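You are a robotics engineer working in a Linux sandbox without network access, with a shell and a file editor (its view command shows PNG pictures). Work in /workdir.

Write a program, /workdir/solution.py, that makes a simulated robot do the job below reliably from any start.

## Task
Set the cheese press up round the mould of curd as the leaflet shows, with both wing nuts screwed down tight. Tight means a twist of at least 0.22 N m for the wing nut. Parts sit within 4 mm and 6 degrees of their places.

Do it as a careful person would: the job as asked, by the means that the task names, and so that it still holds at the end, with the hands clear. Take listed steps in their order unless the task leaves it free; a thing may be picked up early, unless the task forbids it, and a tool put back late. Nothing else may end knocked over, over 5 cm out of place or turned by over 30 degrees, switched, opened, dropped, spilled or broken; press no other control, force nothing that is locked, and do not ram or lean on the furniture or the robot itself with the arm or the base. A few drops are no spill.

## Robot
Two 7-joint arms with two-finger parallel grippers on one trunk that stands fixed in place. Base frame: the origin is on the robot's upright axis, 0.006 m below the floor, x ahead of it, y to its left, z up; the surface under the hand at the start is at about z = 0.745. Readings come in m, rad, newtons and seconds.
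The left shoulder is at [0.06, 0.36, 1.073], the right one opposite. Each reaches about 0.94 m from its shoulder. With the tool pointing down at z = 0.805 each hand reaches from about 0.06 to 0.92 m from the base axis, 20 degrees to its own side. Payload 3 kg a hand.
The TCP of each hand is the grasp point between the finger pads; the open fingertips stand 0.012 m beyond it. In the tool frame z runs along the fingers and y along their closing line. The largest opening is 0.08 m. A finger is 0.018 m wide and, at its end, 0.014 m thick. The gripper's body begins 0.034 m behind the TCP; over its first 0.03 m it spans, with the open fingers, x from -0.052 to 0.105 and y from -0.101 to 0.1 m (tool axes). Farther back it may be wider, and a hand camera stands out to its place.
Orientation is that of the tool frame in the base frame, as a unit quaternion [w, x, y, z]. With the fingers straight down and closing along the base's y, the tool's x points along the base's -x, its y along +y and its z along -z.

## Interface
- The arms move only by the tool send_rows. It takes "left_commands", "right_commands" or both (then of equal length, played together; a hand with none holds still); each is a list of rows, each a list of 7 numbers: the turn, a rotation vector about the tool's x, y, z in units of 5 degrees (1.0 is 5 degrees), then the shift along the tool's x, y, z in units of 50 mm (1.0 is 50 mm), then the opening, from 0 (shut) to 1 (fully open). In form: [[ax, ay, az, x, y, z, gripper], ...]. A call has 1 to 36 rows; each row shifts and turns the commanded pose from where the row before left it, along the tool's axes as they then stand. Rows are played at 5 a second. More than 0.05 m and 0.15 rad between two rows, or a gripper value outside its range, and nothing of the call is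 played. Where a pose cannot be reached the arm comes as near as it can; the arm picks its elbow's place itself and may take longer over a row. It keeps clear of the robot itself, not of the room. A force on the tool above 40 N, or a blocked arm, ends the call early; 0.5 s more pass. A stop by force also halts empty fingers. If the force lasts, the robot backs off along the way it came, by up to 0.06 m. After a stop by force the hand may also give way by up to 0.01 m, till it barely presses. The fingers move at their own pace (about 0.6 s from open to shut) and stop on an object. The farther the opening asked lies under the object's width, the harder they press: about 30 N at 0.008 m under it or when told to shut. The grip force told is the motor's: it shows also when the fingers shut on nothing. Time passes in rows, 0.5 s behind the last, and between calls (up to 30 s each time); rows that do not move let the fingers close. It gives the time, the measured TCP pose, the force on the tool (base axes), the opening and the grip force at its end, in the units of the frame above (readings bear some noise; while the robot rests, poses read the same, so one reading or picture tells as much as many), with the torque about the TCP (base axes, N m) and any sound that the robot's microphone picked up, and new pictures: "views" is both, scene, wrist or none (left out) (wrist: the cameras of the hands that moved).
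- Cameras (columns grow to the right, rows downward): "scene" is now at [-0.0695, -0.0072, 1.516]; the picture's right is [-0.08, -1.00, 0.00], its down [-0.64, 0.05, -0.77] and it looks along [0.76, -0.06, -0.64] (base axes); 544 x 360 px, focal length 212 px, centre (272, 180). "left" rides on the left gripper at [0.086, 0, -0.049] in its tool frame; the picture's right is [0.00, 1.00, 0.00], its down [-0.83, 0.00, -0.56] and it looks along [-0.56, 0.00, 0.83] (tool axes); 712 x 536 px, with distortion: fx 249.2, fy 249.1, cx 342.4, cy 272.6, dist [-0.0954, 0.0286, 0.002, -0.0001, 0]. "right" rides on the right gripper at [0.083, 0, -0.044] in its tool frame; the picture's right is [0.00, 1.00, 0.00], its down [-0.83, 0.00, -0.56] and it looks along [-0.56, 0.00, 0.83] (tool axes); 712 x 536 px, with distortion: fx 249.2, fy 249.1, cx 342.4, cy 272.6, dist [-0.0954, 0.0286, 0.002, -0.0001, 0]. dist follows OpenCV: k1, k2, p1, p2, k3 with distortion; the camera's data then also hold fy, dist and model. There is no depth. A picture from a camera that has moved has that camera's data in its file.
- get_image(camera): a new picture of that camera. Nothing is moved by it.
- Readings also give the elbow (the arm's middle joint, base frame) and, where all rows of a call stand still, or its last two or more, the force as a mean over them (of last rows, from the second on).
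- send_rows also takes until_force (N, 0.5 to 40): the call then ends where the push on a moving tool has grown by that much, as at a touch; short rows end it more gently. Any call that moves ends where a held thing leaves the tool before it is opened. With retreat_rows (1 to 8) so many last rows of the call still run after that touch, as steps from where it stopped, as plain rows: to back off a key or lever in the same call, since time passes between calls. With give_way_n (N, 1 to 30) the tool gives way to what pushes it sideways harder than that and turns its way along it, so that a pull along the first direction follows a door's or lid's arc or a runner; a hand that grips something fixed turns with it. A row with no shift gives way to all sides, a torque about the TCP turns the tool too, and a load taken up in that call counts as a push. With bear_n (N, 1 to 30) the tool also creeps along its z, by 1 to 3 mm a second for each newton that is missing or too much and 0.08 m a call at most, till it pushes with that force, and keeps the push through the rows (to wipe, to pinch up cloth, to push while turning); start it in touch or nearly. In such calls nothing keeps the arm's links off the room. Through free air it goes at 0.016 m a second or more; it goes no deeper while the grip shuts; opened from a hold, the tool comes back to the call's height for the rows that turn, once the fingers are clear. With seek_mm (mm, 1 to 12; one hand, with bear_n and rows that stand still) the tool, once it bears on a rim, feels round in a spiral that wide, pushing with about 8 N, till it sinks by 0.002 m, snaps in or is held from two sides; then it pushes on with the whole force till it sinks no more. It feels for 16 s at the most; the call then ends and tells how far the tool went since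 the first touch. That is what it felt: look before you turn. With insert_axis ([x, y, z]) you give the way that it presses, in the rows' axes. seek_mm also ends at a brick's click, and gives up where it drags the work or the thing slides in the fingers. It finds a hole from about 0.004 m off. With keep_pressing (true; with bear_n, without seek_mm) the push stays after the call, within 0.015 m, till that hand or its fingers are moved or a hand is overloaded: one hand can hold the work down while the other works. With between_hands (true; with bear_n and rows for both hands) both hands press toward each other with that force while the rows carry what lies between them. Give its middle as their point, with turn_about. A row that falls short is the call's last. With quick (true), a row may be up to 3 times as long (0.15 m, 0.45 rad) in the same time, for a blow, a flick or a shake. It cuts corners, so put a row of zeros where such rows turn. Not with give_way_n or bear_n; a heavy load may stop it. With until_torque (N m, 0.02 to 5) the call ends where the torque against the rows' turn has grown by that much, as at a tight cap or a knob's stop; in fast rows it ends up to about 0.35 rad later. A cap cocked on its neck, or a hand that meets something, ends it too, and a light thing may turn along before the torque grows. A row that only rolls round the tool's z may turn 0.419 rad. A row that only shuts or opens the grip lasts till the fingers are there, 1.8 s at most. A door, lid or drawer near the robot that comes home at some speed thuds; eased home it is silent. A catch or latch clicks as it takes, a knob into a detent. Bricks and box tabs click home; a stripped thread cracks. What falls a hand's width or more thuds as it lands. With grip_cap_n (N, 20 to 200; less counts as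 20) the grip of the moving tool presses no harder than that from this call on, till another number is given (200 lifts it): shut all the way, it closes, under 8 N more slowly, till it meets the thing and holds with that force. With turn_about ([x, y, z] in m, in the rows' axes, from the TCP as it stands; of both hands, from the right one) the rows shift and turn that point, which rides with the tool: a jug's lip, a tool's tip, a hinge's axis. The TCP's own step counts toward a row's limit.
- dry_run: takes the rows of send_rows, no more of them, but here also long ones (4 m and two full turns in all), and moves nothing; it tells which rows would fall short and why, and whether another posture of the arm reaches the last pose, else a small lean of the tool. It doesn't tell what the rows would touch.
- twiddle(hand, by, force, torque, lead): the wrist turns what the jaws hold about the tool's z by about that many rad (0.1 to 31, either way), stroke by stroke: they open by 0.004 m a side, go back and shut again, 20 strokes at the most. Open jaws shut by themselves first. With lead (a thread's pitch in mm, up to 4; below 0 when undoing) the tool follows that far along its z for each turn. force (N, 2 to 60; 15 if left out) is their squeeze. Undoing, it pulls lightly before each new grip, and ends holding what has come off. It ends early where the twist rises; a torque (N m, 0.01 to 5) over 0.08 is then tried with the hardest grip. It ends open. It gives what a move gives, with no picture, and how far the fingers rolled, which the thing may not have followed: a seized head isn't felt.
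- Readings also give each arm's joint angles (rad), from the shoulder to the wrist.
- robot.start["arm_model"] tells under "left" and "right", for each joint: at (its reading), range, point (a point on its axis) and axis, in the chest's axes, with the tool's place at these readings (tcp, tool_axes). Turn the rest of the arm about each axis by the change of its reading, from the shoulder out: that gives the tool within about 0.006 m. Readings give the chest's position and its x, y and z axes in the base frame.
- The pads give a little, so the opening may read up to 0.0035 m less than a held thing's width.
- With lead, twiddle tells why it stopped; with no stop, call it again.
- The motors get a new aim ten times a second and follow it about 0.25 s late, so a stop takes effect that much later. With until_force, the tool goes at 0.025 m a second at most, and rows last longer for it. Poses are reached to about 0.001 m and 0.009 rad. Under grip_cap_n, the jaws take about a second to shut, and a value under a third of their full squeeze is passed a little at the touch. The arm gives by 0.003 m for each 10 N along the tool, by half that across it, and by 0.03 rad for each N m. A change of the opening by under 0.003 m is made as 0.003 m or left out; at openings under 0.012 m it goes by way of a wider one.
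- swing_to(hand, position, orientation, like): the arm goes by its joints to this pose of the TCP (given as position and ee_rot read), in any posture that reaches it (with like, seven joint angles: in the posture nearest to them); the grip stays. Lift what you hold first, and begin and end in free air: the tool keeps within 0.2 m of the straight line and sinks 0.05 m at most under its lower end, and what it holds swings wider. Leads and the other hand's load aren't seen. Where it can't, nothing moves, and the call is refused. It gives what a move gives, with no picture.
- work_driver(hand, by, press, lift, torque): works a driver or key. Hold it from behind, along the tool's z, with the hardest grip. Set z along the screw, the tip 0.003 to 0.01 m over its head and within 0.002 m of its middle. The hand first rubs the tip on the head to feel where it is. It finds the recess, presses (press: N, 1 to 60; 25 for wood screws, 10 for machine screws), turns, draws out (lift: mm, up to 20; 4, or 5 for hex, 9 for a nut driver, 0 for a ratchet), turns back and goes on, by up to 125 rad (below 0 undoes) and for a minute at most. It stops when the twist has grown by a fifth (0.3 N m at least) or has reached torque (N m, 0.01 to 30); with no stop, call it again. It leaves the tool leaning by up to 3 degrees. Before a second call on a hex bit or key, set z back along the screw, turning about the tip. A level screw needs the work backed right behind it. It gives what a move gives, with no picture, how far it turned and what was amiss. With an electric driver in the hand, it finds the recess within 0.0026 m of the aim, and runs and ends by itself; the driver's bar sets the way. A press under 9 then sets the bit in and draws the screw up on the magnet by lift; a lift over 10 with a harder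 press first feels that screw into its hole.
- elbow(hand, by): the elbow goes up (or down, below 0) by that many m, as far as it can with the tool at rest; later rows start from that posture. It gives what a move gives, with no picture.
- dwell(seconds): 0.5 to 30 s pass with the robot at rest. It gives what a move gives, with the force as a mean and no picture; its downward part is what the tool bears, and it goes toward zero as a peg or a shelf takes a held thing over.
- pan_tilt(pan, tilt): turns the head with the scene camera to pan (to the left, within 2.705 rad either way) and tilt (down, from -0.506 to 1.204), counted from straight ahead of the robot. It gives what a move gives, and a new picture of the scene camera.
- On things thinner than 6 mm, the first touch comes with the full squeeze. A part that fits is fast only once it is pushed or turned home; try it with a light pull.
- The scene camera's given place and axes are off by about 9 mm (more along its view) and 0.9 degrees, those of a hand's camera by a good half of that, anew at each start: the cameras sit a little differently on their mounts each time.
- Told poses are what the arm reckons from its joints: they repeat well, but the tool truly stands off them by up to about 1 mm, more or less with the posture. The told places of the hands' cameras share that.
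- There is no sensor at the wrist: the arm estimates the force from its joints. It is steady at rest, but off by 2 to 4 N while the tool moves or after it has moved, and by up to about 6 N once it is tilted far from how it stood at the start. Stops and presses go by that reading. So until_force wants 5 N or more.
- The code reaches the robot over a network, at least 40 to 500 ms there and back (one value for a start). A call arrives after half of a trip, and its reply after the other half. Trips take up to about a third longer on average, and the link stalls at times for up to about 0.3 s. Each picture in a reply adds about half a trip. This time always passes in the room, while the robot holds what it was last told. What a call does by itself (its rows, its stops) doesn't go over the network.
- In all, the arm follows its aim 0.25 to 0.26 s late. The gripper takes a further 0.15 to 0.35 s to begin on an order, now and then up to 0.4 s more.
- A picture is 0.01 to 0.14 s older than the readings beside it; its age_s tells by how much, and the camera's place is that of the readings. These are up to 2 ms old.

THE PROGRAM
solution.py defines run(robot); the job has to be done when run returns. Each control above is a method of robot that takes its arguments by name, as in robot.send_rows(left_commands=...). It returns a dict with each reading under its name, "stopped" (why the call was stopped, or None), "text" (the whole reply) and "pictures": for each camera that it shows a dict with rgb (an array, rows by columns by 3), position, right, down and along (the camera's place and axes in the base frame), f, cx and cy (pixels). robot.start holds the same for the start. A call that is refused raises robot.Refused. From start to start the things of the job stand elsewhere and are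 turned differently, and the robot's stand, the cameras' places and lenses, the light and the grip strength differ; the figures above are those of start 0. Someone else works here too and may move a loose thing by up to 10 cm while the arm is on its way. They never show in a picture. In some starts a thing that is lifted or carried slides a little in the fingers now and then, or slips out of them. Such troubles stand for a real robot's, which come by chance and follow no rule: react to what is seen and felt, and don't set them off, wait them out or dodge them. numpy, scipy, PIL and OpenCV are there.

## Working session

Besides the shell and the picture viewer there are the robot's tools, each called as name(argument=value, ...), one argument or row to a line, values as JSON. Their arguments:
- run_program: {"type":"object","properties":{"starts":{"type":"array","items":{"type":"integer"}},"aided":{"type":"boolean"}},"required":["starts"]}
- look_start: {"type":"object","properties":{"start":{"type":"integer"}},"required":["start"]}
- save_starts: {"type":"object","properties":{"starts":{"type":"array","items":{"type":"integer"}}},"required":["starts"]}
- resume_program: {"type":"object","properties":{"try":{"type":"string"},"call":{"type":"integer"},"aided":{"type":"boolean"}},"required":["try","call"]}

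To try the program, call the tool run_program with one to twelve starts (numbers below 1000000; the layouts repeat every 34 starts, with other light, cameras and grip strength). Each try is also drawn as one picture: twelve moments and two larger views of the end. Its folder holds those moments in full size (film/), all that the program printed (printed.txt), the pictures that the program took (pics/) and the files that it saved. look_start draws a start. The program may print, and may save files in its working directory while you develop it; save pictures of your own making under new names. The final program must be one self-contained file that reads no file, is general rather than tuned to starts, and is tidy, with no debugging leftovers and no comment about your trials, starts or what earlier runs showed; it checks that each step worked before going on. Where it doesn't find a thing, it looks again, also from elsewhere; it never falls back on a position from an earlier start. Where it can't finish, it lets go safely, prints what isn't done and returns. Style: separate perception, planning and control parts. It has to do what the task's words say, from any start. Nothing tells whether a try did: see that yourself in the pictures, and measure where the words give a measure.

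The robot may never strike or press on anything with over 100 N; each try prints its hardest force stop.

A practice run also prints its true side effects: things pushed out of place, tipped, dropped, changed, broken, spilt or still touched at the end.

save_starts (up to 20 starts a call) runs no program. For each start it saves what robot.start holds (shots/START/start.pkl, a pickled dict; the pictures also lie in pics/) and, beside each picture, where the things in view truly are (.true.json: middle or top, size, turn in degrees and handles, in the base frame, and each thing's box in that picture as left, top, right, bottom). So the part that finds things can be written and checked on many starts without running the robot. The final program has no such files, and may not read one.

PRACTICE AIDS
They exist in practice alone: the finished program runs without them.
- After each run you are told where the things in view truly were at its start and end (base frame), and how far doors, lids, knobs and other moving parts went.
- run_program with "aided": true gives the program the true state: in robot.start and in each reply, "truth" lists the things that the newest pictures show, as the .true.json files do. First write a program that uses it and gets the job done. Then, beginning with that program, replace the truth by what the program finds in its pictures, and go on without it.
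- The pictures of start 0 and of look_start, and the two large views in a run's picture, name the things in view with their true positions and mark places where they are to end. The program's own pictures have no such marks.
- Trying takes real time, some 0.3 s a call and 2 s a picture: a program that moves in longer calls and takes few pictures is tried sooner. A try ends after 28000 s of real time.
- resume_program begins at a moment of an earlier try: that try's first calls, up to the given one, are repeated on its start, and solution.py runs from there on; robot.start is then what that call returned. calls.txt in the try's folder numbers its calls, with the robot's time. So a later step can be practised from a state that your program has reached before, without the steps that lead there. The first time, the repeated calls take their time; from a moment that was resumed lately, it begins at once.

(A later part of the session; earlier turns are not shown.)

```bash
cd /workdir && cat src/c_vision.py src/d_scene.py
```

```text
# =====================================================================================
# Perception
# =====================================================================================

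ROUGH_TABLE = 0.74  # the table's height, to within some 0.015

# Tints against the grey table top in the same picture: brightness, red over green and green over
# blue, as logarithms. Then their spread in brightness, in saturation and in hue.
COLOURS = {
    "table": ((-0.05, 0.0, 0.0), (0.22, 0.04, 0.045)),
    "wood": ((0.15, 0.24, 0.37), (0.50, 0.17, 0.11)),
    "oak": ((-0.03, 0.31, 0.53), (0.45, 0.20, 0.11)),
    "walnut": ((-0.52, 0.26, 0.21), (0.38, 0.16, 0.10)),
    "white": ((0.52, 0.06, 0.08), (0.30, 0.09, 0.07)),
    "cream": ((0.33, 0.05, 0.15), (0.35, 0.16, 0.08)),
    "blue": ((-0.25, -0.26, -0.35), (0.65, 0.24, 0.13)),
    "orange": ((-0.03, 0.58, 0.78), (0.50, 0.38, 0.30)),
    "green": ((-0.54, -0.56, 0.49), (0.70, 0.30, 0.25)),
    "steel": ((0.30, 0.05, 0.04), (0.55, 0.13, 0.09)),
    "brass": ((-0.30, 0.33, 1.08), (0.70, 0.30, 0.18)),
    "red": ((-0.25, 0.92, 0.20), (0.45, 0.32, 0.32)),
}


def resemblance(tints, colour):
    mean, spread = COLOURS[colour]
    return np.exp(-0.5 * norm((tints - mean) @ turn(X, bearing(mean[1:])) / spread) ** 2)


def sample(image, pixels):
    """The image's values at any array of pixel places."""
    places = pixels.reshape(-1, 2).astype(np.float32)
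    padded = np.pad(places, ((0, 1024 - len(places) % 1024), (0, 0))).reshape(-1, 1024, 2)
    values = cv2.remap(image, padded, None, cv2.INTER_LINEAR, borderMode=cv2.BORDER_REPLICATE)
    tail = image.shape[2:]
    return values.reshape(-1, *tail)[:len(places)].reshape(*pixels.shape[:-1], *tail)


def blurred(image, sigma):
    return cv2.GaussianBlur(image, (0, 0), sigma)


def hand_shape(gap):
    """What a hand hides from its own camera."""
    solids = [Box((0.044, 0.21, 0.08), (0, 0, -0.073))]
    for side in (-1, 1):
        solids += [Box((0.018, 0.0145, 0.019), (0, side * (gap / 2 + 0.0072), 0.003)),
                   Box((0.021, 0.020, 0.036), (0, side * (gap / 2 + 0.017), -0.021))]
    return Shape("hand", solids)


@dataclass
class Mount:
    """What is peculiar to a hand's camera."""

    error: Pose  # how it truly sits, in the frame that the robot tells for it
    grey: np.ndarray = None  # the tint that it gives the table


class View:
    """A picture of a hand's camera, with the pose and the opening of that hand."""

    def __init__(self, picture, mount, tool, gap):
        self.picture, self.mount, self.hand = picture, mount, Thing(hand_shape(gap), tool)
        axes = np.array([picture["right"], picture["down"], picture["along"]]).T
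        self.told = Pose(picture["position"], spin(rotvec(axes)))
        self.focal = np.array([picture["f"], picture.get("fy", picture["f"])])
        self.centre = np.array([picture["cx"], picture["cy"]])
        self.lens = np.array(picture.get("dist", np.zeros(5)))
        self.size = np.array(picture["rgb"].shape[1::-1])
        self.load = None  # what the hand holds, where that hides things

    @property
    def eye(self):
        return self.told @ self.mount.error

    @cached_property
    def light(self):
        return blurred((self.picture["rgb"].astype(np.float32) / 255) ** 1.5, 0.7)

    @cached_property
    def tints(self):
        """The picture's brightness, red over green, and green over blue, as logarithms."""
        mixing = np.array([[1 / 3, 1, 0], [1 / 3, -1, 1], [1 / 3, 0, -1]], np.float32)
        return np.log(blurred(self.picture["rgb"].astype(np.float32), 0.8) + 10) @ mixing

    def table_tints(self):
        points = lattice(0.78 + span(0.24, 0.025), span(0.55, 0.025), [ROUGH_TABLE])
        return sample(self.tints, self.project(points[self.shows(points)]))

    @cached_property
    def grey(self):
        """The table's tint in this picture, whose exposure differs a little from the others'."""
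        seen = np.vstack([self.table_tints(), np.tile(self.mount.grey, (15, 1))])
        return np.median(seen[norm((seen - self.mount.grey) / COLOURS["table"][1]) < 1.5], axis=0)

    @cached_property
    def grain(self):
        """For each pixel, the doubled direction across an edge there; near zero if there is none."""
        logs = blurred(np.log(self.light + 0.02), 0.8)
        gx, gy = (cv2.Sobel(logs, -1, *order, scale=1 / 8) for order in ((1, 0), (0, 1)))
        xx, xy, yy = ((a * b).sum(-1) for a, b in ((gx, gx), (gx, gy), (gy, gy)))
        return blurred(np.dstack([xx - yy, 2 * xy]) / (xx + yy + 0.005)[..., None], 0.8)

    def project(self, points):
        """Pixel places; points behind the camera go far outside the picture."""
        q = self.eye.inner(points)
        x, y = (np.clip(q[..., i] / np.maximum(q[..., 2], 1e-6), -3, 3) for i in (0, 1))
        k1, k2, p1, p2, k3 = self.lens
        r = x * x + y * y
        stretch = 1 + r * (k1 + r * (k2 + r * k3)) + 2 * (p1 * y + p2 * x)
        return np.stack([x * stretch + p2 * r, y * stretch + p1 * r], -1) * self.focal + self.centre

    def rays(self, pixels):
        """Directions in the camera's own axes."""
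        plain = ((pixels - self.centre) / self.focal)[:, None]
        plain = cv2.undistortPointsIter(plain, np.eye(3), self.lens, None, None, (3, 40, 1e-9))[:, 0]
        return unit(np.c_[plain, np.ones(len(plain))])

    def shows(self, points, things=()):
        """Which of the points are in the picture, and hidden neither by the hand nor by things."""
        eye = self.eye.p
        shown = (abs(self.project(points) - self.size / 2) < self.size / 2 - 6).all(-1)
        sight = unit(points - eye)
        for thing in filter(None, (self.hand, self.load, *things)):
            to = thing.middle - eye
            near = shown & (to @ to - (sight @ to) ** 2 < thing.shape.extent ** 2)
            if near.any():
                shown[near] = ~(thing.hides(eye, points[near], 0.0008, 0.98, coloured=False)
                                | thing.hides(eye, points[near], -0.0005, 0.98, coloured=True))
        return shown

    def shows_plainly(self, thing, others):
        near = norm(self.eye.p - thing.middle) < min(20 * thing.shape.extent, 0.5)
        return near and self.shows(thing.pose.outer(thing.shape.core), others).mean() > 0.7

    def across(self, points, tangents):
        """The pixel places of edge points, and the directions across the edges there."""
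        pixels = self.project(points)
        return pixels, unit(self.project(points + 1e-4 * tangents) - pixels)[:, ::-1] * [1, -1]

    def outline(self, thing, others=(), pixels=4):
        """Points and tangents of the thing's edges that should show."""
        eye = thing.pose.inner(self.eye.p)
        points, tangents = thing.shape.outline(eye, pixels * norm(eye) / self.focal[0])
        points, tangents = thing.pose.outer(points), tangents @ thing.pose.R.T
        shown = self.shows(points, others)
        return points[shown], tangents[shown]

    def nearest_edges(self, points, tangents, reach):
        """For each edge point: the edge in the picture within reach, its normal, its clarity."""
        pixels, normals = self.across(points, tangents)
        steps = span(reach + 1, 0.5)
        light = sample(self.light, pixels[:, None] + steps[:, None] * normals[:, None])
        slope = norm((light[:, 2:] - light[:, :-2]) / (light.mean(1, keepdims=True) + 0.02))
        before, here, after, steps = slope[:, :-2], slope[:, 1:-1], slope[:, 2:], steps[2:-2]
        peaks = here * (here >= before) * (here > after)
        best = (np.sqrt(peaks) * (1 - 0.5 * (steps / reach) ** 2)).argmax(1)
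        at = np.arange(len(best)), best
        offset = 0.25 * (after - before)[at] / np.maximum((2 * here - before - after)[at], 1e-6)
        found = pixels + (steps[best] + offset.clip(-0.5, 0.5))[:, None] * normals
        return found, normals, np.clip((peaks[at] - 0.03) / 0.12, 0, 1)

    def likeness(self, points, colour):
        """From 0 to 1: how like that colour the points look."""
        tints = sample(self.tints, self.project(points)) - self.grey
        bare = 0 if colour == "steel" else resemblance(tints, "table")
        return resemblance(tints, colour) * (1 - bare)


# Edges of a finger, in mm: along the tool's x, outwards from the pad's face, along the tool's z.
FINGER_EDGES = np.array([
    [(8.7, 1.0, 9.6), (8.7, 9.4, 9.6)], [(8.7, 9.4, 9.6), (8.7, 14.2, 9.6)],
    [(8.7, 14.2, 9.6), (8.7, 14.3, -4.0)], [(8.7, 9.4, 9.6), (8.7, 9.5, -8.4)],
    [(8.7, 7.5, -6.5), (-8.7, 7.7, -6.4)], [(-8.7, 7.0, -5.9), (-8.7, 0.5, -5.7)],
    [(8.7, 14.3, -4.0), (10.4, 26.6, -25.1)], [(-8.7, 7.7, -6.4), (-10.3, 17.1, -22.3)],
]) / 1000


def matched_rays(views):
    """For each pair of views, the rays to features of the room that both show."""
    features = []
    for view in views:
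        grey = cv2.cvtColor(view.picture["rgb"], cv2.COLOR_RGB2GRAY)
        above_fingers = int(view.project(view.hand.pose.outer((0, 0, 0.024)))[1])
        keys, marks = cv2.SIFT_create(contrastThreshold=0.015).detectAndCompute(
            grey[:above_fingers], None)
        if len(keys) > 10:
            features.append((view, view.rays(np.array([key.pt for key in keys]) - 0.25),
                             np.sqrt(marks / marks.sum(1, keepdims=True))))
    for (a, rays_a, marks_a), (b, rays_b, marks_b) in itertools.combinations(features, 2):
        pairs = np.array([(best.queryIdx, best.trainIdx)
                          for best, second in cv2.BFMatcher().knnMatch(marks_a, marks_b, k=2)
                          if best.distance < 0.8 * second.distance])
        if len(pairs) > 5 and norm(a.told.p - b.told.p) > 0.03:
            yield a, b, rays_a[pairs[:, 0]], rays_b[pairs[:, 1]]


def commonest_tint(views):
    seen = np.vstack([view.table_tints() for view in views])[::len(views)]
    company = norm((seen[:, None] - seen) / COLOURS["table"][1]) < 1
    return np.median(seen[company[company.sum(1).argmax()]], axis=0)


def calibrate(views):
    """Find how a camera sits, from views with the hand wide open. Returns how well it fits.

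    Rays to the same feature have to meet, and the fingers have to show where they are.
    """
    mount, matches = views[0].mount, list(matched_rays(views))
    mount.grey = commonest_tint(views)
    mean = np.mean([view.picture["rgb"] for view in views], axis=0)
    still = View({**views[0].picture, "rgb": mean}, mount, Pose(), 0.08)
    places = [view.hand.pose.inverse() @ view.told for view in views]
    still.told = Pose(np.mean([place.p for place in places], axis=0),
                      Rotation.from_matrix([place.R for place in places]).mean().as_matrix())
    points, tangents = joined([segment(*((edge + [0, 0.04, 0]) * [1, side, 1]), 0.0015, 0.15)
                               for edge in FINGER_EDGES for side in (-1, 1)])

    def ray_gaps(error):
        mount.error, gaps = Pose(error[:3], spin(error[3:])), [np.zeros(1)]
        for a, b, rays_a, rays_b in matches:
            rays_a, rays_b, line = rays_a @ a.eye.R.T, rays_b @ b.eye.R.T, b.eye.p - a.eye.p
            plane_a, plane_b = np.cross(line, rays_a), np.cross(line, rays_b)
            gaps.append((plane_a * rays_b).sum(1) / np.hypot(norm(plane_a), norm(plane_b)))
        return np.concatenate(gaps) * still.focal[0]

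    def solve(error, limit, reach=None):
        good = abs(ray_gaps(error)) < limit
        found, normals, clarity = still.nearest_edges(points, tangents, reach or 1)

        def misfit(trial):
            gaps = ray_gaps(trial)[good]
            edges = ((still.project(points) - found) * normals).sum(1) * clarity * bool(reach)
            return np.r_[gaps, 0.5 * edges, trial / 0.05]

        return least_squares(misfit, error, loss="cauchy", f_scale=limit / 4, x_scale=0.01).x

    error = solve(solve(np.zeros(6), 12), 4)
    mount.error = Pose(R=spin(error[3:]))
    shifts = lattice(span(0.012, 0.0008), span(0.012, 0.0008), span(0.024, 0.0012))
    error[:3] = shifts[edge_votes(still, points, tangents, -shifts @ still.told.R.T).argmax()]
    for reach in (4, 2, 1.5):
        error = solve(error, 2, reach)
    mount.error = Pose(error[:3], spin(error[3:]))
    return edge_votes(still, points, tangents, np.zeros((1, 3)))[0] / len(points)


def edge_votes(view, points, tangents, shifts):
    """For each shift, about how many of the edge points then lie on edges of their direction."""
    nx, ny = view.across(points, tangents)[1].T
    doubled = np.stack([nx * nx - ny * ny, 2 * nx * ny], -1)
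    batches = np.array_split(shifts, len(shifts) // 2000 + 1)
    return np.concatenate([(sample(view.grain, view.project(points + batch[:, None])) * doubled)
                           .sum((1, 2)) for batch in batches])


def search(guesses, views, shifts, others=()):
    """Of the guessed things, each shifted in all the given ways, the one whose edges fit best."""
    results = []
    for guess in guesses:
        outlines = [view.outline(guess, others, 6) for view in views]
        votes = sum(edge_votes(view, *outline, shifts) for view, outline in zip(views, outlines))
        votes /= sum(len(points) for points, _ in outlines) + 10
        results.append((votes.max(), guess.at(guess.pose + shifts[votes.argmax()])))
    return max(results, key=first)[1]


# How far a fit may shift a thing (m) and turn it (degrees), along and about three axes.
ON_ITS_SUPPORT = (0.01, 0.01, 0, 0, 0, 10)
ABOUT_LEVEL = (0.01, 0.01, 0.0003, 0, 0, 10)
UPRIGHT = (0.01, 0.01, 0.005, 0, 0, 10)
BY_A_HAIR = (0.0004, 0.0004, 0.0002, 0, 0, 0.1)


def fit(thing, views, freedom, others=(), axes=np.eye(3), pivot=None, reaches=(4, 3, 2, 1.5, 1.5)):
    """The thing, moved so that its edges lie on those in the views."""
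    scale = np.r_[freedom[:3], np.radians(freedom[3:])]
    pivot = thing.middle if pivot is None else pivot
    change, moved = np.zeros(6), thing
    for reach in reaches:
        rows = []
        for view in views:
            points, tangents = view.outline(moved, others, 3)
            found, normals, clarity = view.nearest_edges(points, tangents, reach)
            pixels = view.project(points)
            nudges = [*axes.T, *(np.cross(axis, points - pivot) for axis in axes.T)]
            effects = [((view.project(points + 1e-5 * nudge) - pixels) * normals).sum(1) / 1e-5
                       for nudge in nudges]
            rows.append((np.transpose(effects) * scale, ((found - pixels) * normals).sum(1), clarity))
        effects, gaps, clarity = joined(rows)
        step = np.zeros(6)
        for tolerance in reach * np.array([1, 0.5, 0.35, 0.35]):
            weighted = effects.T * clarity / (1 + ((gaps - effects @ step) / tolerance) ** 2)
            step = np.linalg.solve(weighted @ effects + np.eye(6), weighted @ gaps - change)
        change += step
        shift, twist = (change * scale).reshape(2, 3) @ axes.T
        moved = thing.at(thing.pose.turned(spin(twist), pivot) + shift)
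    return moved


def evidence(thing, views, others=()):
    """How well edges and colour bear out that the thing is there: about 1 if it is."""
    votes, edges, likes = 0.0, 4, [np.zeros(1)]
    for view in views:
        points, tangents = view.outline(thing, others)
        votes += edge_votes(view, points, tangents, np.zeros((1, 3)))[0]
        edges += len(points)
        core = thing.pose.outer(thing.shape.core)
        likes.append(view.likeness(core[view.shows(core, others)], thing.shape.mark.colour))
    colour = np.interp(np.concatenate(likes).mean(), [0, 0.25, 0.7], [0, 0.9, 1.05])
    return max(votes / edges, 0) / thing.shape.crispness * colour


CONVINCING = 0.55  # the evidence at which a thing counts as seen


def settle(guess, views, others, slack, freedom=ON_ITS_SUPPORT):
    """The best fit of a thing within slack of a guess. A small thing may be turned any way."""
    shape = guess.shape
    swing = shape.period / 2 if abs(guess.pose.R[2, 2]) > 0.99 else 180
    step = max(0.001, slack / 6)
    turns = span(6 if shape.extent > 0.1 else swing, np.degrees(2 * step / shape.extent))
    guesses = [guess.at(guess.pose.turned(turn(Z, by), guess.middle)) for by in turns]
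    shifts = lattice(span(slack, step), span(slack, step), span(slack * bool(freedom[2]), 2 * step))
    return fit(search(guesses, views, shifts, others), views, freedom, others)


def best_views(thing, views, others, count=4):
    """The views that show the most of a thing from nearest."""
    def worth(view):
        core = thing.pose.outer(thing.shape.core)
        return view.shows(core, others).mean() / norm(view.eye.p - thing.middle)

    return sorted(views, key=worth)[-count:]


class HoldWatch:
    """Follows how a part lies between the pads, where it may slide and swivel."""

    SAGGING = (0.00005, 0, 0.0002, 0, 0.1, 0)

    def __init__(self, shape, hold, view):
        """The first view is taken while the part still stands, so that its height is known."""
        self.shape = shape
        self.hold = self.fitted(hold, view, (0.001, 0, 0, 0, 0, 0))[1]

    def fitted(self, hold, view, freedom):
        """(Evidence, hold) of the best fit near a hold."""
        tool = view.hand.pose
        seen = fit(Thing(self.shape, tool @ hold), [view], freedom, (), tool.R,
                   tool.outer(PAD_MIDDLE * Z))
        return evidence(seen, [view]), tool.inverse() @ seen.pose

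    def update(self, view):
        """The hold as this view shows it; None if it is far from the last one."""
        tool = view.hand.pose
        held = Thing(self.shape, tool @ self.hold)
        swivels = span(min(24, 1.5 / self.shape.extent), min(6, 0.1 / self.shape.extent))
        guesses = [held.at(tool @ self.hold.turned(turn(Y, by), PAD_MIDDLE * Z)) for by in swivels]
        shifts = lattice(span(0.012, 0.001), [0], span(0.012, 0.001)) @ tool.R.T
        starts = self.hold, tool.inverse() @ search(guesses, [view], shifts).pose
        long = self.shape in BARS
        freedom = (0.002, 0.0002 * long, 0.002, 0, 4, 0.3 * long)
        sureness, hold = max((self.fitted(start, view, freedom) for start in starts), key=first)
        if not long:
            sureness, hold = max((0.87 * sureness, hold), self.fitted(self.hold, view, self.SAGGING),
                                 key=first)
        if sureness < 0.35:
            return None
        self.hold = hold
        return hold


# What there is to find, how many of it, and how far above the table it stands; large things first.
LARGE_THINGS = [(shape, 1, 0.0) for shape in
                (BASE, LEAFLET, BOARD, TRAY, MOULD, TOP_BAR, PRESSURE_BAR, FOLLOWER, PUSHER)]
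FITTINGS = [(PIN, 1, BOARD_TOP), (SPRING, 2, BOARD_TOP), (WASHER, 2, PEDESTAL_TOP),
            (NUT, 2, BOARD_TOP)]


class Scene:
    """What is known of the table and the things on it."""

    CELL = 0.004
    XS, YS = np.arange(0.44, 1.16, CELL), span(0.68, CELL)

    def __init__(self, table):
        self.table, self.things = table, []
        self.bounds = None

    def all(self, shape):
        return [thing for thing in self.things if thing.shape is shape]

    @property
    def base(self):
        return self.all(BASE)[0]

    def others(self, *excepted):
        return [thing for thing in self.things if thing not in excepted]

    def on_table(self, thing):
        return (np.clip(thing.pose.p, *self.bounds) == thing.pose.p)[:2].all()

    def table_spots(self):
        return lattice(self.XS[::10], self.YS[::10], [self.table])

    def seated(self, step):
        """The part that is at this step's place, if there is one."""
        place = step.place(self.base.pose)
        for thing in self.all(step.shape):
            off = thing.pose.p - place.p
            if norm(flat(off)) < 0.006 and abs(off[2]) < 0.012 and thing.pose.tilt < 6:
                return thing
        return None

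    def loose(self, shape):
        seated = [self.seated(step) for step in STEPS]
        return [thing for thing in self.all(shape) if thing not in seated]

    def move(self, thing, pose):
        """Give a thing a new pose. The base and the board take along what stands on them."""
        riders = []
        if thing.shape in (BASE, BOARD):
            pose = min(same_looks(thing.shape, pose), key=thing.pose.angle_to)
            riders = [other for other in self.others(thing)
                      if thing.distance(flat(other.pose.p) + (self.table + 0.004) * Z) < 0]
        change = pose @ thing.pose.inverse()
        for moved in (thing, *riders):
            moved.pose = change @ moved.pose

    def take_stock(self, inventory, views, holder=None):
        """Find what is still missing of an inventory; on the holder, if one is given.

        The base tells the table's height. Returns the names of what is not found.
        """
        for shape, count, level in inventory:
            if len(self.all(shape)) == count:
                continue
            model = Thing(shape, Pose((self.table + level) * Z))
            freedom = UPRIGHT if shape is BASE else ON_ITS_SUPPORT
            for sureness, thing in self.sightings(model, views, self.things, freedom, holder):
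                apart = all(other.distance(thing.middle) > 0.002 for other in self.things)
                if sureness > CONVINCING and apart and len(self.all(shape)) < count:
                    if shape is BASE:
                        thing.pose = fit(Thing(IRONWORK, thing.pose), views, UPRIGHT).pose
                    self.add(thing)
        return [shape.name for shape, count, _ in inventory if len(self.all(shape)) < count]

    def add(self, thing):
        self.things.append(thing)
        if thing.shape is BASE:
            thing.pose = standing(thing.pose.p, wrap(thing.pose.yaw + 90, 180) - 90)
            self.table = thing.pose.p[2]
        if thing.shape in STANDS:
            self.things.append(Thing(STANDS[thing.shape], thing.pose))

    def stake_out(self):
        """Trust the table, and the room over it, only a little beyond the things that it bears."""
        skin = np.vstack([thing.skin for thing in self.things])
        self.bounds = skin.min(0) + [0.05, -0.1, 0], skin.max(0)
        self.things.append(Thing(FENCE, Pose((0.8, skin[:, 1].min() - 0.24, self.table))))

    def refresh(self, views, lost):
        """Look for a lost thing, and check on all else in plain view. Returns whether it is found."""
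        for thing in self.others(lost):
            plain = [view for view in views if view.shows_plainly(thing, self.others(thing, lost))]
            if thing.shape.mark.colour and thing in self.loose(thing.shape) and len(plain) > 1:
                self.relocate(thing, views, lost)
        return self.relocate(lost, views, lost)

    def relocate(self, thing, views, lost):
        """Move a thing to where the views show it, if they do. Returns whether they do."""
        others = self.others(thing, lost)
        near = best_views(thing, views, others)
        there = settle(thing, near, others, 0.008)
        found = [(evidence(there, near, others), there)]
        if thing is not lost:
            found.append((max(evidence(thing, near, others), CONVINCING) + 0.2, thing))
        if found[0][0] < 0.7 or thing is lost:
            found += self.sightings(thing.at(Pose(thing.pose.p[2] * Z)), views, others)
        sureness, sighted = max(found, key=first)
        if sureness > CONVINCING:
            self.move(thing, sighted.pose)
        return sureness > CONVINCING

    def spots_like(self, model, views, others, holder, count=10):
        """Poses at which colour suggests a thing like the model, which stands over the origin."""
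        mark = model.pose.outer(model.shape.mark.skin(0.01))
        points = lattice(self.XS, self.YS, [mark[:, 2].mean()])
        total, seen = np.zeros(len(points)), np.zeros(len(points))
        wanted = np.flatnonzero(holder.distance(flat(points) + holder.middle[2] * Z) < 0
                                if holder else points[:, 0])
        for view in views:
            shown = wanted[view.shows(points[wanted], others)]
            sight = points[shown] - view.eye.p
            behind = view.eye.p + sight * (self.table - view.eye.p[2]) / sight[:, 2:]
            unexplained = np.where(view.shows(behind, set(others) - {holder}), 1, 0.5)
            total[shown] += unexplained * view.likeness(points[shown], model.shape.mark.colour).clip(0, 0.6)
            seen[shown] += 1
        like = (total / (seen + 0.5)).reshape(len(self.XS), -1).astype(np.float32)
        half, found = int(norm(mark[:, :2]).max() / self.CELL) + 6, []
        period = model.shape.period if abs(model.pose.R[2, 2]) > 0.9 else 360
        for yaw in np.arange(0, period or 1, min(30, 180 / half)):
            corners = (mark @ turn(Z, yaw).T)[:, 1::-1] / self.CELL + half
            inside = np.zeros((2 * half + 1, 2 * half + 1), np.float32)
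            cv2.fillConvexPoly(inside, cv2.convexHull(np.round(corners).astype(np.int32)), 1)
            around = cv2.dilate(inside, np.ones((7, 7))) - inside
            score = cv2.filter2D(like, -1, inside / inside.sum() - 0.7 * around / around.sum())
            peaks = np.flatnonzero((score == cv2.dilate(score, np.ones((7, 7)))) & (score > 0.015))
            found += [(score.flat[i], flat(points[i]), yaw) for i in peaks]
        chosen = []
        for _, point, yaw in sorted(found, key=first, reverse=True):
            if len(chosen) < count and all(norm(point - pose.p) > 0.02 for pose in chosen):
                chosen.append(standing(point, yaw))
        return [pose @ model.pose for pose in chosen]

    def sightings(self, model, views, others, freedom=ON_ITS_SUPPORT, holder=None):
        """(Evidence, thing) for the places where a thing like the model seems to be."""
        found = []
        for pose in self.spots_like(model, views, others, holder):
            guess = model.at(pose)
            thing = settle(guess, best_views(guess, views, others), others, 0.014, freedom)
            found.append((evidence(thing, best_views(thing, views, others), others), thing))
        return sorted(found, key=first, reverse=True)
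```

```bash
cd /workdir && cat src/e_planning.py; cat dev/suffix.py
```

```text
# =====================================================================================
# Planning
# =====================================================================================

DOWN = np.diag([-1.0, 1.0, -1.0])
WIDE_OPEN = 0.08
BARRED = 100  # the cost of what can't be done
DRAG_STEP = 0.02
ROOMY = 0.03  # more clearance than this is of no further use


def tool_pose(point, twist, pointing=-Z):
    """With no twist, the hand's camera is on the side towards the robot."""
    return Pose(point, aligning(-Z, pointing) @ turn(Z, twist) @ DOWN)


def twist_of(pose):
    return bearing(-aligning(pose.R[:, 2], -Z) @ pose.R[:, 0])


def beads(a, b, radius):
    """Spheres (x, y, z, radius) strung from a to b."""
    a, b = np.array([*a, radius]), np.array([*b, radius])
    count = int(norm(b - a) / radius) + 1
    return a + (b - a) * (np.arange(count + 1) / count)[:, None]


HAND = np.vstack(
    [beads((s * x, -y, z), (s * x, y, z), radius) for s in (-1, 1)
     for x, y, z, radius in ((0.011, 0.093, -0.043, 0.009), (0.010, 0.088, -0.066, 0.015),
                             (0.015, 0.085, -0.095, 0.018))]
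    + [beads((0, -0.03, -0.044), (0, 0.03, -0.044), 0.01),
       beads((-0.038, 0, -0.061), (-0.038, 0, -0.073), 0.019),
       beads((0.088, 0, -0.065), (0.099, 0, -0.068), 0.021),
       beads((0.035, 0, -0.097), (0.08, 0, -0.075), 0.007),
       beads((0, -0.045, -0.14), (0, 0.045, -0.14), 0.047)])
FINGER = np.vstack([beads((x, 0.005, 0.007), (x, 0.0095, 0.007), 0.005) for x in (-0.004, 0.004)]
                   + [beads((0, 0.008, -0.002), (0, 0.018, -0.024), 0.009)])


def finger_beads(gap):
    one = FINGER + [0, gap / 2, 0, 0]
    return np.vstack([one, one * [1, -1, 1, 1]])


def carried(pose, spheres):
    return np.c_[pose.outer(spheres[:, :3]), spheres[:, 3]]


def dots(points):
    return np.c_[points, np.zeros(len(points))]


def clearance(spheres, things, floor=-np.inf):
    """The least distance from the spheres to the things and to a level floor, up to ROOMY."""
    least = min(ROOMY, (spheres[:, 2] - spheres[:, 3]).min() - floor)
    for thing in things:
        reach = thing.shape.extent + least + spheres[:, 3]
        near = spheres[norm(spheres[:, :3] - thing.middle) < reach]
        if len(near):
            least = min(least, (thing.distance(near[:, :3]) - near[:, 3]).min())
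    return least


class Limb:
    """What an arm reaches, and the room that it takes up, with its elbow up."""

    UPPER_ARM, FOREARM, STRETCH, ROLL = 0.3266, 0.3928, 0.715, 156

    def __init__(self, side, shoulder):
        self.side, self.shoulder = side, shoulder  # side is 1 on the left, -1 on the right

    def wrist(self, pose):
        """The last joint's hub, and the direction from there to the wrist's centre."""
        axis = pose.R[:, 2]
        hub = pose.p - 0.207 * axis
        back = self.shoulder - hub
        return hub, unit(back - (back @ axis) * axis)

    def roll(self, pose):
        """How far the last joint stands from the middle of its range."""
        back = self.wrist(pose)[1] @ pose.R
        return wrap(bearing(back) + 45 * self.side)

    def strain(self, pose):
        """Zero for an easy pose, more towards the joints' limits, BARRED beyond them."""
        hub, back = self.wrist(pose)
        line = hub + 0.088 * back - self.shoulder
        swing = angle_between(cross(back, pose.R[:, 2]), cross(line, Z))
        spare = np.array([(self.STRETCH - norm(line)) / 0.02, (norm(line) - 0.3) / 0.05,
                          (self.ROLL - abs(self.roll(pose))) / 30, (65 - swing) / 30])
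        return np.maximum(1 - spare, 0).sum() + BARRED * (spare.min() < 0)

    def body(self, pose):
        """Spheres round the forearm, the wrist and the hand, without the fingers."""
        hub, back = self.wrist(pose)
        wrist = hub + 0.088 * back
        line, across = wrist - self.shoulder, cross(back, pose.R[:, 2])
        along = (self.UPPER_ARM ** 2 - self.FOREARM ** 2 + line @ line) / (2 * norm(line))
        line = unit(line)
        rise = np.sqrt(max(self.UPPER_ARM ** 2 - along ** 2, 0)) * unit(Z - line[2] * line)
        elbow = self.shoulder + along * line + rise
        fork = wrist + 0.075 * self.side * across
        return np.vstack([carried(pose, HAND), beads(hub, wrist, 0.066), beads(wrist, elbow, 0.07),
                          beads(fork, (wrist + elbow) / 2, 0.068)])

    def between(self, a, b, step=0.015, degrees=6.0):
        """Poses on from a to b, twisting the way round that the last joint allows."""
        twists = [twist_of(a), twist_of(b)]
        swing = bearing(b.p - self.shoulder) - bearing(a.p - self.shoulder)
        about = self.roll(b) - self.roll(a) + swing
        by = about + wrap(twists[1] - twists[0] - about)
        lean = angle_between(a.R[:, 2], b.R[:, 2])
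        count = int(max(norm(b.p - a.p) / step, (abs(by) + lean) / degrees)) + 1
        for share in np.arange(1, count + 1) / count:
            yield tool_pose(a.p + share * (b.p - a.p), twists[0] + share * by,
                            unit(a.R[:, 2] + share * (b.R[:, 2] - a.R[:, 2])))


@dataclass(frozen=True)
class Handling:
    """How a part is taken."""

    width: float  # between the pads
    gap: float  # the opening to come and go with
    level: float  # of the pads' middle above the part's foot
    floor: float  # the fingertips stay this far above its foot
    lift: float  # that brings it clear of its peg
    spots: tuple = ((0.0, 0.0),)  # for the pads, seen from above; they close along the part's y
    leans: tuple = (0, 15, 30, 45)
    drop: float = 0.0005  # it is let go this far above its seat
    slack: float = 0.003  # or, at a touch, this far
    cants: tuple = (0,)


HANDLING = {
    TRAY: Handling(0.004, 0.020, 0.017, 0.009, 0.02, ((0, 0.060), (0, -0.060)), (0, 15, 30)),
    MOULD: Handling(0.0035, 0.024, 0.070, 0.0, 0.02, ((0, 0.0435), (0, -0.0435))),
    FOLLOWER: Handling(0.022, 0.040, 0.023, 0.013, 0.02),
    PUSHER: Handling(0.040, 0.060, 0.045, 0.0, 0.02),
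    PRESSURE_BAR: Handling(0.036, 0.052, 0.011, 0.003, 0.02, ((-0.047, 0), (-0.054, 0)), (0, 10)),
    TOP_BAR: Handling(0.036, 0.052, 0.010, 0.003, 0.02, ((0, 0), (-0.025, 0), (-0.05, 0)),
                      (0, 10, 20)),
    SPRING: Handling(0.020, 0.034, 0.038, 0.0, 0.04, slack=0.012),
    WASHER: Handling(0.024, 0.038, 0.003, -0.008, 0.025, drop=0.006, slack=0.011),
    NUT: Handling(0.0176, 0.030, 0.009, 0.002, 0.025, leans=(0, 10, 20, 30)),
    PIN: Handling(0.016, 0.034, 0.075, 0.0, 0.04),
}
BAR_BY_ITS_END = replace(HANDLING[TOP_BAR], leans=(0, 18, 28, 38), cants=(0, 6),
                         spots=((-0.097, 0), (0.097, 0)))


@dataclass(frozen=True)
class Grasp:
    """A way to take a part."""

    spot: tuple
    lean: float  # about the closing line
    cant: float  # of the closing line, which adds to the reach
    facing: np.ndarray  # the axes that the part is reckoned to have

    def on(self, thing):
        """The tool's pose for this grasp of the thing as it now lies."""
        rules, axis = HANDLING[thing.shape], thing.pose.R[:, 2]
        frame = Pose(thing.pose.p, aligning(self.facing[:, 2], axis) @ self.facing)
        if thing.shape.period:
            frame = min(same_looks(thing.shape, thing.pose), key=frame.angle_to)
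        cant = turn(X, self.cant * np.sign(frame.R[0, 1]))
        pads = frame @ Pose((*self.spot, rules.level), cant @ DOWN @ turn(Y, self.lean))
        tips = pads.p[2] - abs(pads.R[2]) @ [0.009, rules.gap / 2 + 0.014, 0.007]
        floor = thing.skin[:, 2].min() + (rules.floor if axis[2] > 0.9 else 0.002)
        return pads @ Pose(-PAD_MIDDLE * Z) + max(floor - tips, 0) * Z


@dataclass
class Seat:
    """Where a part belongs, and from how far above it has to be let down."""

    pose: Pose
    entry: float


@dataclass
class Transfer:
    limb: Limb
    grasp: Grasp
    seat: Seat
    cost: float


@dataclass
class Drag:
    bar: Thing
    limb: Limb
    press: Pose  # of the tool, in the bar's frame
    track: list  # the bar's poses
    cost: float


class Planner:
    """Chooses arms, grasps and ways among the things of a scene."""

    def __init__(self, scene, limbs):
        self.scene, self.limbs = scene, limbs

    def column_cost(self, limb, pose, rise, gap, thing):
        """How awkward it is to come straight down to this pose, at a thing, and to leave it."""
        strain = max(limb.strain(pose), limb.strain(pose + rise * Z))
        if strain >= BARRED:
            return strain + 20
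        steps = np.linspace(0, rise, int(rise / 0.026) + 2)[:, None, None] * [0, 0, 1, 0]
        others = self.scene.others(thing)
        body = clearance(np.vstack(limb.body(pose) + steps), others, self.scene.table)
        cost = strain + 3 * (1 - body / ROOMY) ** 2
        if body < 0.002:
            return BARRED + cost
        beside = [t for t in others if t.distance(pose.p + 0.012 * pose.R[:, 2]) > 0.003]
        fingers = clearance(np.vstack(carried(pose, finger_beads(gap)) + steps), beside)
        return cost + max(1 - fingers / 0.01, 0) + BARRED * (fingers < 0.001)

    def pick_cost(self, limb, thing, grasp):
        pose = grasp.on(thing)
        cost = self.column_cost(limb, pose, 0.05, HANDLING[thing.shape].gap, thing)
        if cost < BARRED and clearance(carried(pose, HAND), [thing]) < 0.003:
            return BARRED
        return cost + abs(limb.roll(pose)) / 400

    def placing(self, limb, thing, hold, seat):
        """The cost and the tool's pose for seating a part that has this pose in the hand."""
        options = []
        for place in same_looks(thing.shape, seat.pose):
            pose = place @ hold.inverse()
            cost = self.column_cost(limb, pose, seat.entry + 0.02, HANDLING[thing.shape].gap, thing)
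            options.append((cost + abs(limb.roll(pose)) / 400, pose))
        return min(options, key=first)

    def styles(self, rules):
        """Arms and grasps to take a part with, the most upright first."""
        leans = sorted({s * lean for lean in rules.leans for s in (-1, 1)}, key=abs)
        for lean, cant, spot, limb in itertools.product(leans, rules.cants, rules.spots, self.limbs):
            yield limb, Grasp(spot, lean, cant, np.eye(3))

    def transfer(self, thing, seat, rules=None):
        """The best way to take a part so that the same grasp seats it, or None."""
        best = Transfer(None, None, seat, BARRED)
        for limb, style in self.styles(rules or HANDLING[thing.shape]):
            cost = abs(style.lean) / 20 + style.cant / 10 + 10 * abs(style.spot[0])
            if cost >= best.cost:
                continue
            grasps = [replace(style, facing=pose.R) for pose in same_looks(thing.shape, thing.pose)]
            cost, grasp = min(((cost + self.pick_cost(limb, thing, g), g) for g in grasps), key=first)
            if cost < best.cost:
                cost += self.placing(limb, thing, grasp.on(thing).inverse() @ thing.pose, seat)[0]
                if cost < best.cost:
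                    best = Transfer(limb, grasp, seat, cost)
        return best if best.limb else None

    def handy_test(self, thing, seat=None):
        """A test of whether the part, standing at some pose, would be easy to take to the seat.

        With no seat: whether it would be easy to lift by one of its ends.
        """
        rules = replace(HANDLING[thing.shape], leans=(0, 10)) if seat else BAR_BY_ITS_END
        upright, grasps = thing.at(Pose()), []
        for limb, style in self.styles(rules):
            pose = style.on(upright)
            if not seat or self.placing(limb, thing, pose.inverse(), seat)[0] < 3:
                grasps += [(limb, look @ pose) for look in same_looks(thing.shape, Pose())]
        limit = 0.8 if seat else 1.6
        return lambda place: any(
            self.column_cost(limb, place @ pose, 0.05, rules.gap + 0.01, thing) < limit
            for limb, pose in grasps)

    def free_places(self, thing):
        """Poses in which the table has room for the thing, the nearest first."""
        others, yaws = self.scene.others(thing), range(0, thing.shape.period or 1, 30)
        places = [standing(point, yaw) for point in self.scene.table_spots() for yaw in yaws]
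        places.sort(key=lambda place: norm(place.p - thing.pose.p))
        return (place for place in places if self.scene.on_table(thing.at(place))
                and clearance(dots(thing.at(place).skin), others) >= ROOMY)

    def relay(self, thing, seat):
        """A transfer to a free place on the table from which the part is easy to take; or None."""
        places = filter(self.handy_test(thing, seat), self.free_places(thing))
        rules = BAR_BY_ITS_END if thing.shape in BARS else None
        plans = (self.transfer(thing, Seat(place, 0.0), rules)
                 for place in itertools.islice(places, 300 if rules else 30))
        return cheapest(itertools.islice(filter(None, plans), 5))

    def room_test(self, limb, now, gap, load):
        """A measure of the room round the arm, the hand and its load at any pose of the tool."""
        things, extras = self.scene.others(load), finger_beads(gap)
        if load:
            extras = np.vstack([extras, dots(now.inner(load.skin))])
        return lambda pose: clearance(np.vstack([limb.body(pose), carried(pose, extras)]), things,
                                      self.scene.table)

    def side_view(self, limb, now, hover, gap, load=None):
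        """A pose near the hovering one from which the camera sees its target another way."""
        room, level = self.room_test(limb, now, gap, load), turn(Z, twist_of(hover))
        for rise, shift in itertools.product(
                (0.015, 0.04, 0.08), ((0.06, 0.025), (0.06, -0.025), (0.03, 0.04), (0.03, -0.04),
                                      (0, 0.05), (0, -0.05), (-0.02, 0.05), (-0.02, -0.05))):
            pose = hover + level @ (*shift, rise)
            if limb.strain(pose) < BARRED and room(pose) > 0.012:
                return pose
        return hover

    def sighting_poses(self, limb, now, hover, gap, load):
        """Poses from which the camera sees past the load to its seat, and last the hovering one."""
        room = self.room_test(limb, now, gap, load)
        beside = [hover @ Pose(aside * Y) for aside in (-0.045, 0.045) if load.shape in BARS]
        beside = [pose for pose in beside if limb.strain(pose) < BARRED and room(pose) > 0.012]
        beside.sort(key=lambda pose: norm(pose.p - now.p))
        return [*(beside or [self.side_view(limb, now, hover, gap, load)]), hover]

    def route(self, limb, start, goal, gap, load=None):
        """The corners of a free way from start to goal, or None. A load is carried low."""
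        room = self.room_test(limb, start, gap, load)
        ends = [(end.p, room(end) - 0.002) for end in (start, goal)]

        def free(pose):
            wanted = min(0.016, *(have + 0.3 * max(norm(pose.p - p) - 0.06, 0) for p, have in ends))
            reached = limb.strain(pose) < BARRED or norm(pose.p - start.p) < 0.03
            return reached and room(pose) >= wanted

        for vias in self.detours(limb, start, goal, 4 if load else 0):
            if all(map(free, vias)):
                legs = list(zip([start] + vias, vias + [goal]))
                if all(free(pose) for leg in legs for pose in limb.between(*leg)):
                    return vias + [goal]
        return None

    def detours(self, limb, start, goal, height_cost):
        """Pairs of poses to pass through, the cheapest first."""
        yield []
        straight = [start, *limb.between(start, goal)]
        low, high = min(start.p[2], goal.p[2]), self.scene.table + 0.42
        dice, count = np.random.default_rng(0), 1200
        shares = np.sort(dice.uniform(-0.4, 1.4, (2, count, 2)).clip(0, 1))
        points = start.p + shares[0, ..., None] * (goal.p - start.p)
        points += dice.normal(0, 0.09, (count, 2, 3)) * (dice.random((count, 2, 1)) < 0.6)
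        points[..., 2] = low + (high - low) * dice.random((count, 1)) ** 1.5
        points[..., 2] = np.maximum(points[..., 2], [start.p[2], goal.p[2]])
        cost = (norm(points[:, 0] - start.p) + norm(points[:, 1] - points[:, 0])
                + norm(goal.p - points[:, 1]) + height_cost * points[..., 2].max(1))
        for i in np.argsort(cost):
            yield [Pose(point, straight[round(share * (len(straight) - 1))].R)
                   for point, share in zip(points[i], shares[1, i])]

    def track(self, limb, bar, along, goal):
        """The poses of a bar that an arm draws by one point till it meets a goal; [] if it can't."""
        others = self.scene.others(bar)
        margin = min(0.005, clearance(dots(bar.skin), others) - 0.001)
        order, seen = itertools.count(), set()
        queue = [(0, next(order), [bar.pose])]
        while queue and len(seen) < 2500:
            spent, _, poses = heapq.heappop(queue)
            slid = bar.at(poses[-1])
            cell = (*np.round(slid.pose.p[:2] / [0.007, 0.016]), round(slid.pose.yaw / 6))
            if cell in seen or not self.scene.on_table(slid):
                continue
            room = clearance(dots(slid.skin), others)
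            if room < margin:
                continue
            seen.add(cell)
            if len(poses) > 1 and goal(slid.pose):
                return poses
            point = slid.pose.outer(along * X)
            for pull in (DRAG_STEP * heading(way) for way in range(0, 360, 15)):
                homewards = slid.pose.R @ pull @ unit(flat(limb.shoulder - point)) / DRAG_STEP
                if homewards > -0.5 and pull[0] * np.sign(along) > -0.4 * DRAG_STEP:
                    trailing = along * pull[1] / (along ** 2 + 0.08 ** 2)
                    pose = slid.pose.turned(spin(trailing * Z), point) + slid.pose.R @ pull
                    effort = 1 + 4 * abs(trailing) + 3 * max(-homewards, 0) + (room < 0.012)
                    heapq.heappush(queue, (spent + effort, next(order), poses + [pose]))
        return []

    def press(self, limb, bar, along, track):
        """The drag by shut fingertips that takes a bar the farthest and safest along a track."""
        others, point = self.scene.others(bar), bar.pose.outer((along, 0, bar.shape.height))

        def drag_for(choice):
            lean, inwards, twist = choice
            away = bearing(point - limb.shoulder) - limb.side * inwards
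            pose = tool_pose(point, away + twist, turn(Z, away) @ turn(Y, -lean) @ -Z)
            pose += pose.R @ (np.clip(10 * pose.R[2], -1, 1) * [0.009, 0.014, 0.012])
            press, rooms = bar.pose.inverse() @ pose, []
            for pose in (pose + 0.025 * Z, *(place @ press for place in track)):
                strain = limb.strain(pose)
                room = 0 if strain > BARRED else clearance(limb.body(pose), others, self.scene.table)
                rooms.append(room - 0.002 * strain)
                if rooms[-1] < 0.002:
                    break
            kept = [room for room in rooms if room >= 0.002]
            cost, left = BARRED + 10 * (3 - len(kept)), len(track) + 1 - len(kept)
            if len(kept) > 2:
                cost = 3 * bool(left) + left + len(kept) / 10 + 4 * (1 - min(kept) / ROOMY) ** 2
            cost += lean / 200 - np.tanh(min(rooms[-1], 0) / ROOMY) + strain % BARRED / 10
            return Drag(bar, limb, press, track[:len(kept) - 1], cost)

        best = differential_evolution(lambda choice: drag_for(choice).cost,
                                      [(5, 58), (-20, 100), (-90, 270)],
                                      maxiter=25, popsize=12, tol=0, seed=0, polish=False)
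        return drag_for(best.x)

    def drag(self, bar, goal):
        """A way to slide a bar to, or at least towards, a pose that meets a goal; or None."""
        drags = []
        for limb, along in itertools.product(self.limbs, (-0.083, 0, 0.083)):
            if norm(flat(bar.pose.outer(along * X) - limb.shoulder)) < 0.94:
                track = self.track(limb, bar, along, goal)
                drags.append(track and self.press(limb, bar, along, track))
        return cheapest(drags)

    def shift(self, thing, seat):
        """The drag or the relay that brings an awkwardly placed part nearer to hand; or None."""
        if thing.shape not in BARS:
            return self.relay(thing, seat)
        drag = self.drag(thing, self.handy_test(thing, seat))
        if drag and drag.cost < 2.5:
            return drag
        return (self.relay(thing, seat)
                or cheapest([drag, self.drag(thing, self.handy_test(thing))])
                or self.make_way(thing))

    def make_way(self, bar):
        """A drag that takes the other bar well away from this one; or None."""
        others = [thing for shape in BARS for thing in self.scene.loose(shape) if thing is not bar]
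        return cheapest(self.drag(other, lambda pose: norm(pose.p - bar.pose.p) > 0.42)
                        for other in others if norm(other.pose.p - bar.pose.p) < 0.40)


def cheapest(plans):
    return min((plan for plan in plans if plan and plan.cost < BARRED), key=lambda plan: plan.cost,
               default=None)


def survey_poses(limb, round_number):
    """Poses high above the table from which a hand's camera sees it all; others in each round."""
    shift = 0.03 * min(round_number, 1) * heading(100.0 * round_number)
    return [tool_pose((x, limb.side * y, ROUGH_TABLE + z) + shift, limb.side * twist)
            for x, y, z, twist in ((0.60, 0.36, 0.34, 0), (0.75, 0.32, 0.33, 20),
                                   (0.70, 0.24, 0.33, -110), (0.72, 0.12, 0.33, -25),
                                   (0.63, 0.04, 0.34, -70))]


def rest_pose(limb, middle):
    """Out of the other arm's way, beside the middle of the work."""
    return tool_pose((0.50, middle + limb.side * 0.44, ROUGH_TABLE + 0.36), -20 * limb.side)




# ---------------- development logging ----------------
import pickle, time, traceback, functools, sys
_LOG=[];_TRUTH={};_OUT=[];_t=[0]
_print=print
def print(*a): _OUT.append('%5.0f '%_t[0]+' '.join(map(str,a))); _VERB and _print(_OUT[-1])
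_VERB=False
def _mm(v): return '('+' '.join('%.1f'%(1000*x) for x in v)+')'
def _tr(shape,p):
    n='cheese press base' if shape in (BASE,THREADS) else shape.name
    c=[t for t in _TRUTH.get('now',[]) if t['name']==n]
    if not c: return ''
    t=min(c,key=lambda t:norm(np.array(t['centre'])-p.p-shape.middle))
    return ' TRUEERR %s yaw %.1f tilt %s'%(_mm(p.p-[*t['centre'][:2],t['foot_top_z'][0]]),wrap(p.yaw-t['yaw'],shape.period) if shape.period else 0,t['tilt'])
class _Rec:
    def __init__(s,r): s.r=r; s.start=r.start; s.Refused=r.Refused; s.keep('start',{},r.start)
    def keep(s,n,k,r):
        r=dict(r); r['pictures']={c:{**{a:b for a,b in p.items() if a!='rgb'},'png':cv2.imencode('.png',p['rgb'])[1]} for c,p in r.get('pictures',{}).items()}; _LOG.append((n,k,r))
    def __getattr__(s,n):
        def f(**k):
            r=getattr(s.r,n)(**k); _TRUTH['calls']=_TRUTH.get('calls',0)+1; _VERB or s.keep(n,k,r); _t[0]=r.get('time_s',_t[0])
            if n=='get_image': _TRUTH['now']=r.get('truth',[]); _TRUTH['n']=_TRUTH.get('n',-1)+1; r['pictures'][k['camera']]['n']=_TRUTH['n']
            else:
                t=[l for l in r['text'].split('\n') if l and not l.startswith(('left_','right_','chest','head','time_s','truth')) and 'joints allow' not in l and (n=='twiddle' or 'as much as was asked' not in l)]
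                if t: print('   #',n,t)
            return r
        return f
def _wrap(cls,name,before=None,after=None):
    o=cls[name] if isinstance(cls,dict) else getattr(cls,name)
    def f(*a,**k):
        if before: before(*a,**k)
        r=o(*a,**k)
        if after: after(r,*a,**k)
        return r
    cls.__setitem__(name,f) if isinstance(cls,dict) else setattr(cls,name,f)
_STATES={};_RESUME=None;_BASECALL=0
_SH={s.name:s for s in [*globals().values(),*STANDS.values()] if isinstance(s,Shape)}
def _state(s): return dict(table=s.scene.table,bounds=s.scene.bounds,things=[(t.shape.name,t.pose.p,t.pose.R) for t in s.scene.things],hands=[(h.mount.error.p,h.mount.error.R,h.gap,h.mount.grey) for h in s.hands],tight=s.tight,readings=[{k:v for k,v in h.reading.items() if k.startswith(h.name)} for h in s.hands],start={k:s.robot.start[k] for k in ('chest position','chest axes','arm_model')})
def _restore(s,d):
    s.scene.table,s.scene.bounds=d['table'],d['bounds']; s.scene.things=[Thing(_SH[n],Pose(p,R)) for n,p,R in d['things']]; s.tight=d['tight']
    for h,(p,R,g,y),r in zip(s.hands,d['hands'],d['readings']): h.mount.grey=y; h.mount.error=Pose(p,R); h.gap=g; h.reading=r
def _mark(what):
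    def f(s,st=STEPS[-2]):
        n=_TRUTH.get('calls',0)+_BASECALL; _STATES[n]=_state(s); print('==',what,st.shape.name,st.x,'call',n)
    return f
_wrap(Fitter,'install',_mark('install'))
_wrap(Fitter,'tighten',_mark('tighten'))
_wrap(Fitter,'take',lambda s,t,p:print(' take','RL'[p.limb.side>0],p.grasp.spot,'lean',p.grasp.lean,'cost %.1f'%p.cost,'twist %.0f'%twist_of(p.grasp.on(t))))
_wrap(Fitter,'slide',lambda s,d:print(' slide',d.bar.shape.name,'RL'[d.limb.side>0],'at %.0f'%(1000*d.press.p[0]),_mm(d.track[-1].p-d.track[0].p),'turn %.0f'%wrap(d.track[-1].yaw-d.track[0].yaw),'cost %.1f'%d.cost,'lean %.0f'%(180-d.press.tilt)))
_wrap(Scene,'relocate',lambda s,t,*a:setattr(t,'_p',t.pose),lambda r,s,t,*a:(t is a[-1] or norm(t._p.p-t.pose.p)>.001) and print('  relocate',t.shape.name,r,_mm(t.pose.p-t._p.p),'%.0f° tilt %.0f'%(wrap(t.pose.yaw-t._p.yaw,t.shape.period or 360),t.pose.tilt),_tr(t.shape,t.pose)))
_wrap(Fitter,'measure',None,lambda r,s,t,v,*a,**k:print('  measure',t.shape.name,[x.picture['n'] for x in v],_mm(r.p-t.pose.p),'%.1f°'%wrap(r.yaw-t.pose.yaw),'ev %.2f'%evidence(t.at(r),v,s.scene.others(t,*(h.load for h in s.hands))),_tr(t.shape,r)))
def _mh(w,h,v):
    T=v.hand.pose; r=w.hold; sh=w.shape; print('  hold',[v.picture['n']],_mm(r.outer(sh.middle)-h.outer(sh.middle)),'%.1f°'%np.degrees(rotvec(r.R@h.R.T))[1],'ev %.2f>%.2f'%(evidence(Thing(sh,T@h),[v]),evidence(Thing(sh,T@r),[v])),_tr(sh,T@r))
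_wrap(HoldWatch,'__init__',None,lambda r,w,sh,h,v:_mh(w,h,v))
_wrap(HoldWatch,'update',lambda w,v:setattr(w,'_h',w.hold),lambda r,w,v:_mh(w,w._h,v))
_VIEWS=[];_F=[]
_wrap(Fitter,'__init__',None,lambda r,s,*a:_F.append(s))
_wrap(Hand,'look',None,lambda v,h:_VIEWS.append(dict(hand=h.name,tool=(h.pose.p,h.pose.R),gap=h.width,load=h.load and (h.load.shape.name,h.hold.p,h.hold.R),things=[(t.shape.name,t.pose.p,t.pose.R) for t in _F[-1].scene.things])))
_wrap(Hand,'feel',None,lambda r,h,g,*a,**k:r and print('  touch',_mm(h.pose.p-g.p),h.reading[h.name+'_wrist_force']))
_wrap(Hand,'set_gap',None,lambda r,h,g:g==0 and print('  shut',h.width,h.reading[h.name+'_gripper_force']))
_wrap(Hand,'home_in',None,lambda r,h,g,*a:print('  homed',_mm(h.pose.p-g.p),np.degrees(rotvec(h.pose.R@g.R.T)).round(2)))
_wrap(Fitter,'enter',None,lambda r,s,h,seat,o:print('  entered',r,_mm(h.load.pose.p-seat.pose.p-seat.entry*Z),'lean %.1f'%h.load.pose.tilt))
_wrap(Fitter,'lower',None,lambda r,s,h,seat:print('  lowered',r,_mm(h.load.pose.p-seat.pose.p)))
_wrap(Hand,'try_twist',lambda h:setattr(h,'_p',h.pose),lambda r,h:print('  twist %.2f'%r,'after %.1f°'%h._p.angle_to(h.pose),h.width,h.reading[h.name+'_ft_torque']))
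_wrap(Fitter,'grip_nut',None,lambda r,s,st:print('  nut',st.x,'height %.1f'%(1000*r[1]),_tr(NUT,s.scene.seated(st).pose),'bar tilt',[t['tilt'] for t in _TRUTH['now'] if t['name']=='top bar']))
_run=run
def _resuming(d):
    def survey(s): _restore(s,d)
    Fitter.survey=survey
def run(robot):
    rec=_Rec(robot); t0=time.time()
    if _RESUME: d=pickle.loads(_RESUME); _resuming(d); rec.start={**rec.start,**d['start']}
    try: _run(rec)
    except Exception: print(traceback.format_exc()[-900:])
    print('real %.0f s, cpu %.0f s'%(time.time()-t0,time.process_time()))
    if not _VERB:
        pickle.dump(_LOG,open('log.pkl','wb')); open('log.txt','w').write('\n'.join(_OUT)+'\n')
        pickle.dump(dict(states=_STATES,views=_VIEWS,resume=_RESUME,greys={h.name:h.mount.grey for h in _F[-1].hands},mounts={h.name:(h.mount.error.p,h.mount.error.R) for h in _F[-1].hands}),open('states.pkl','wb'))
```

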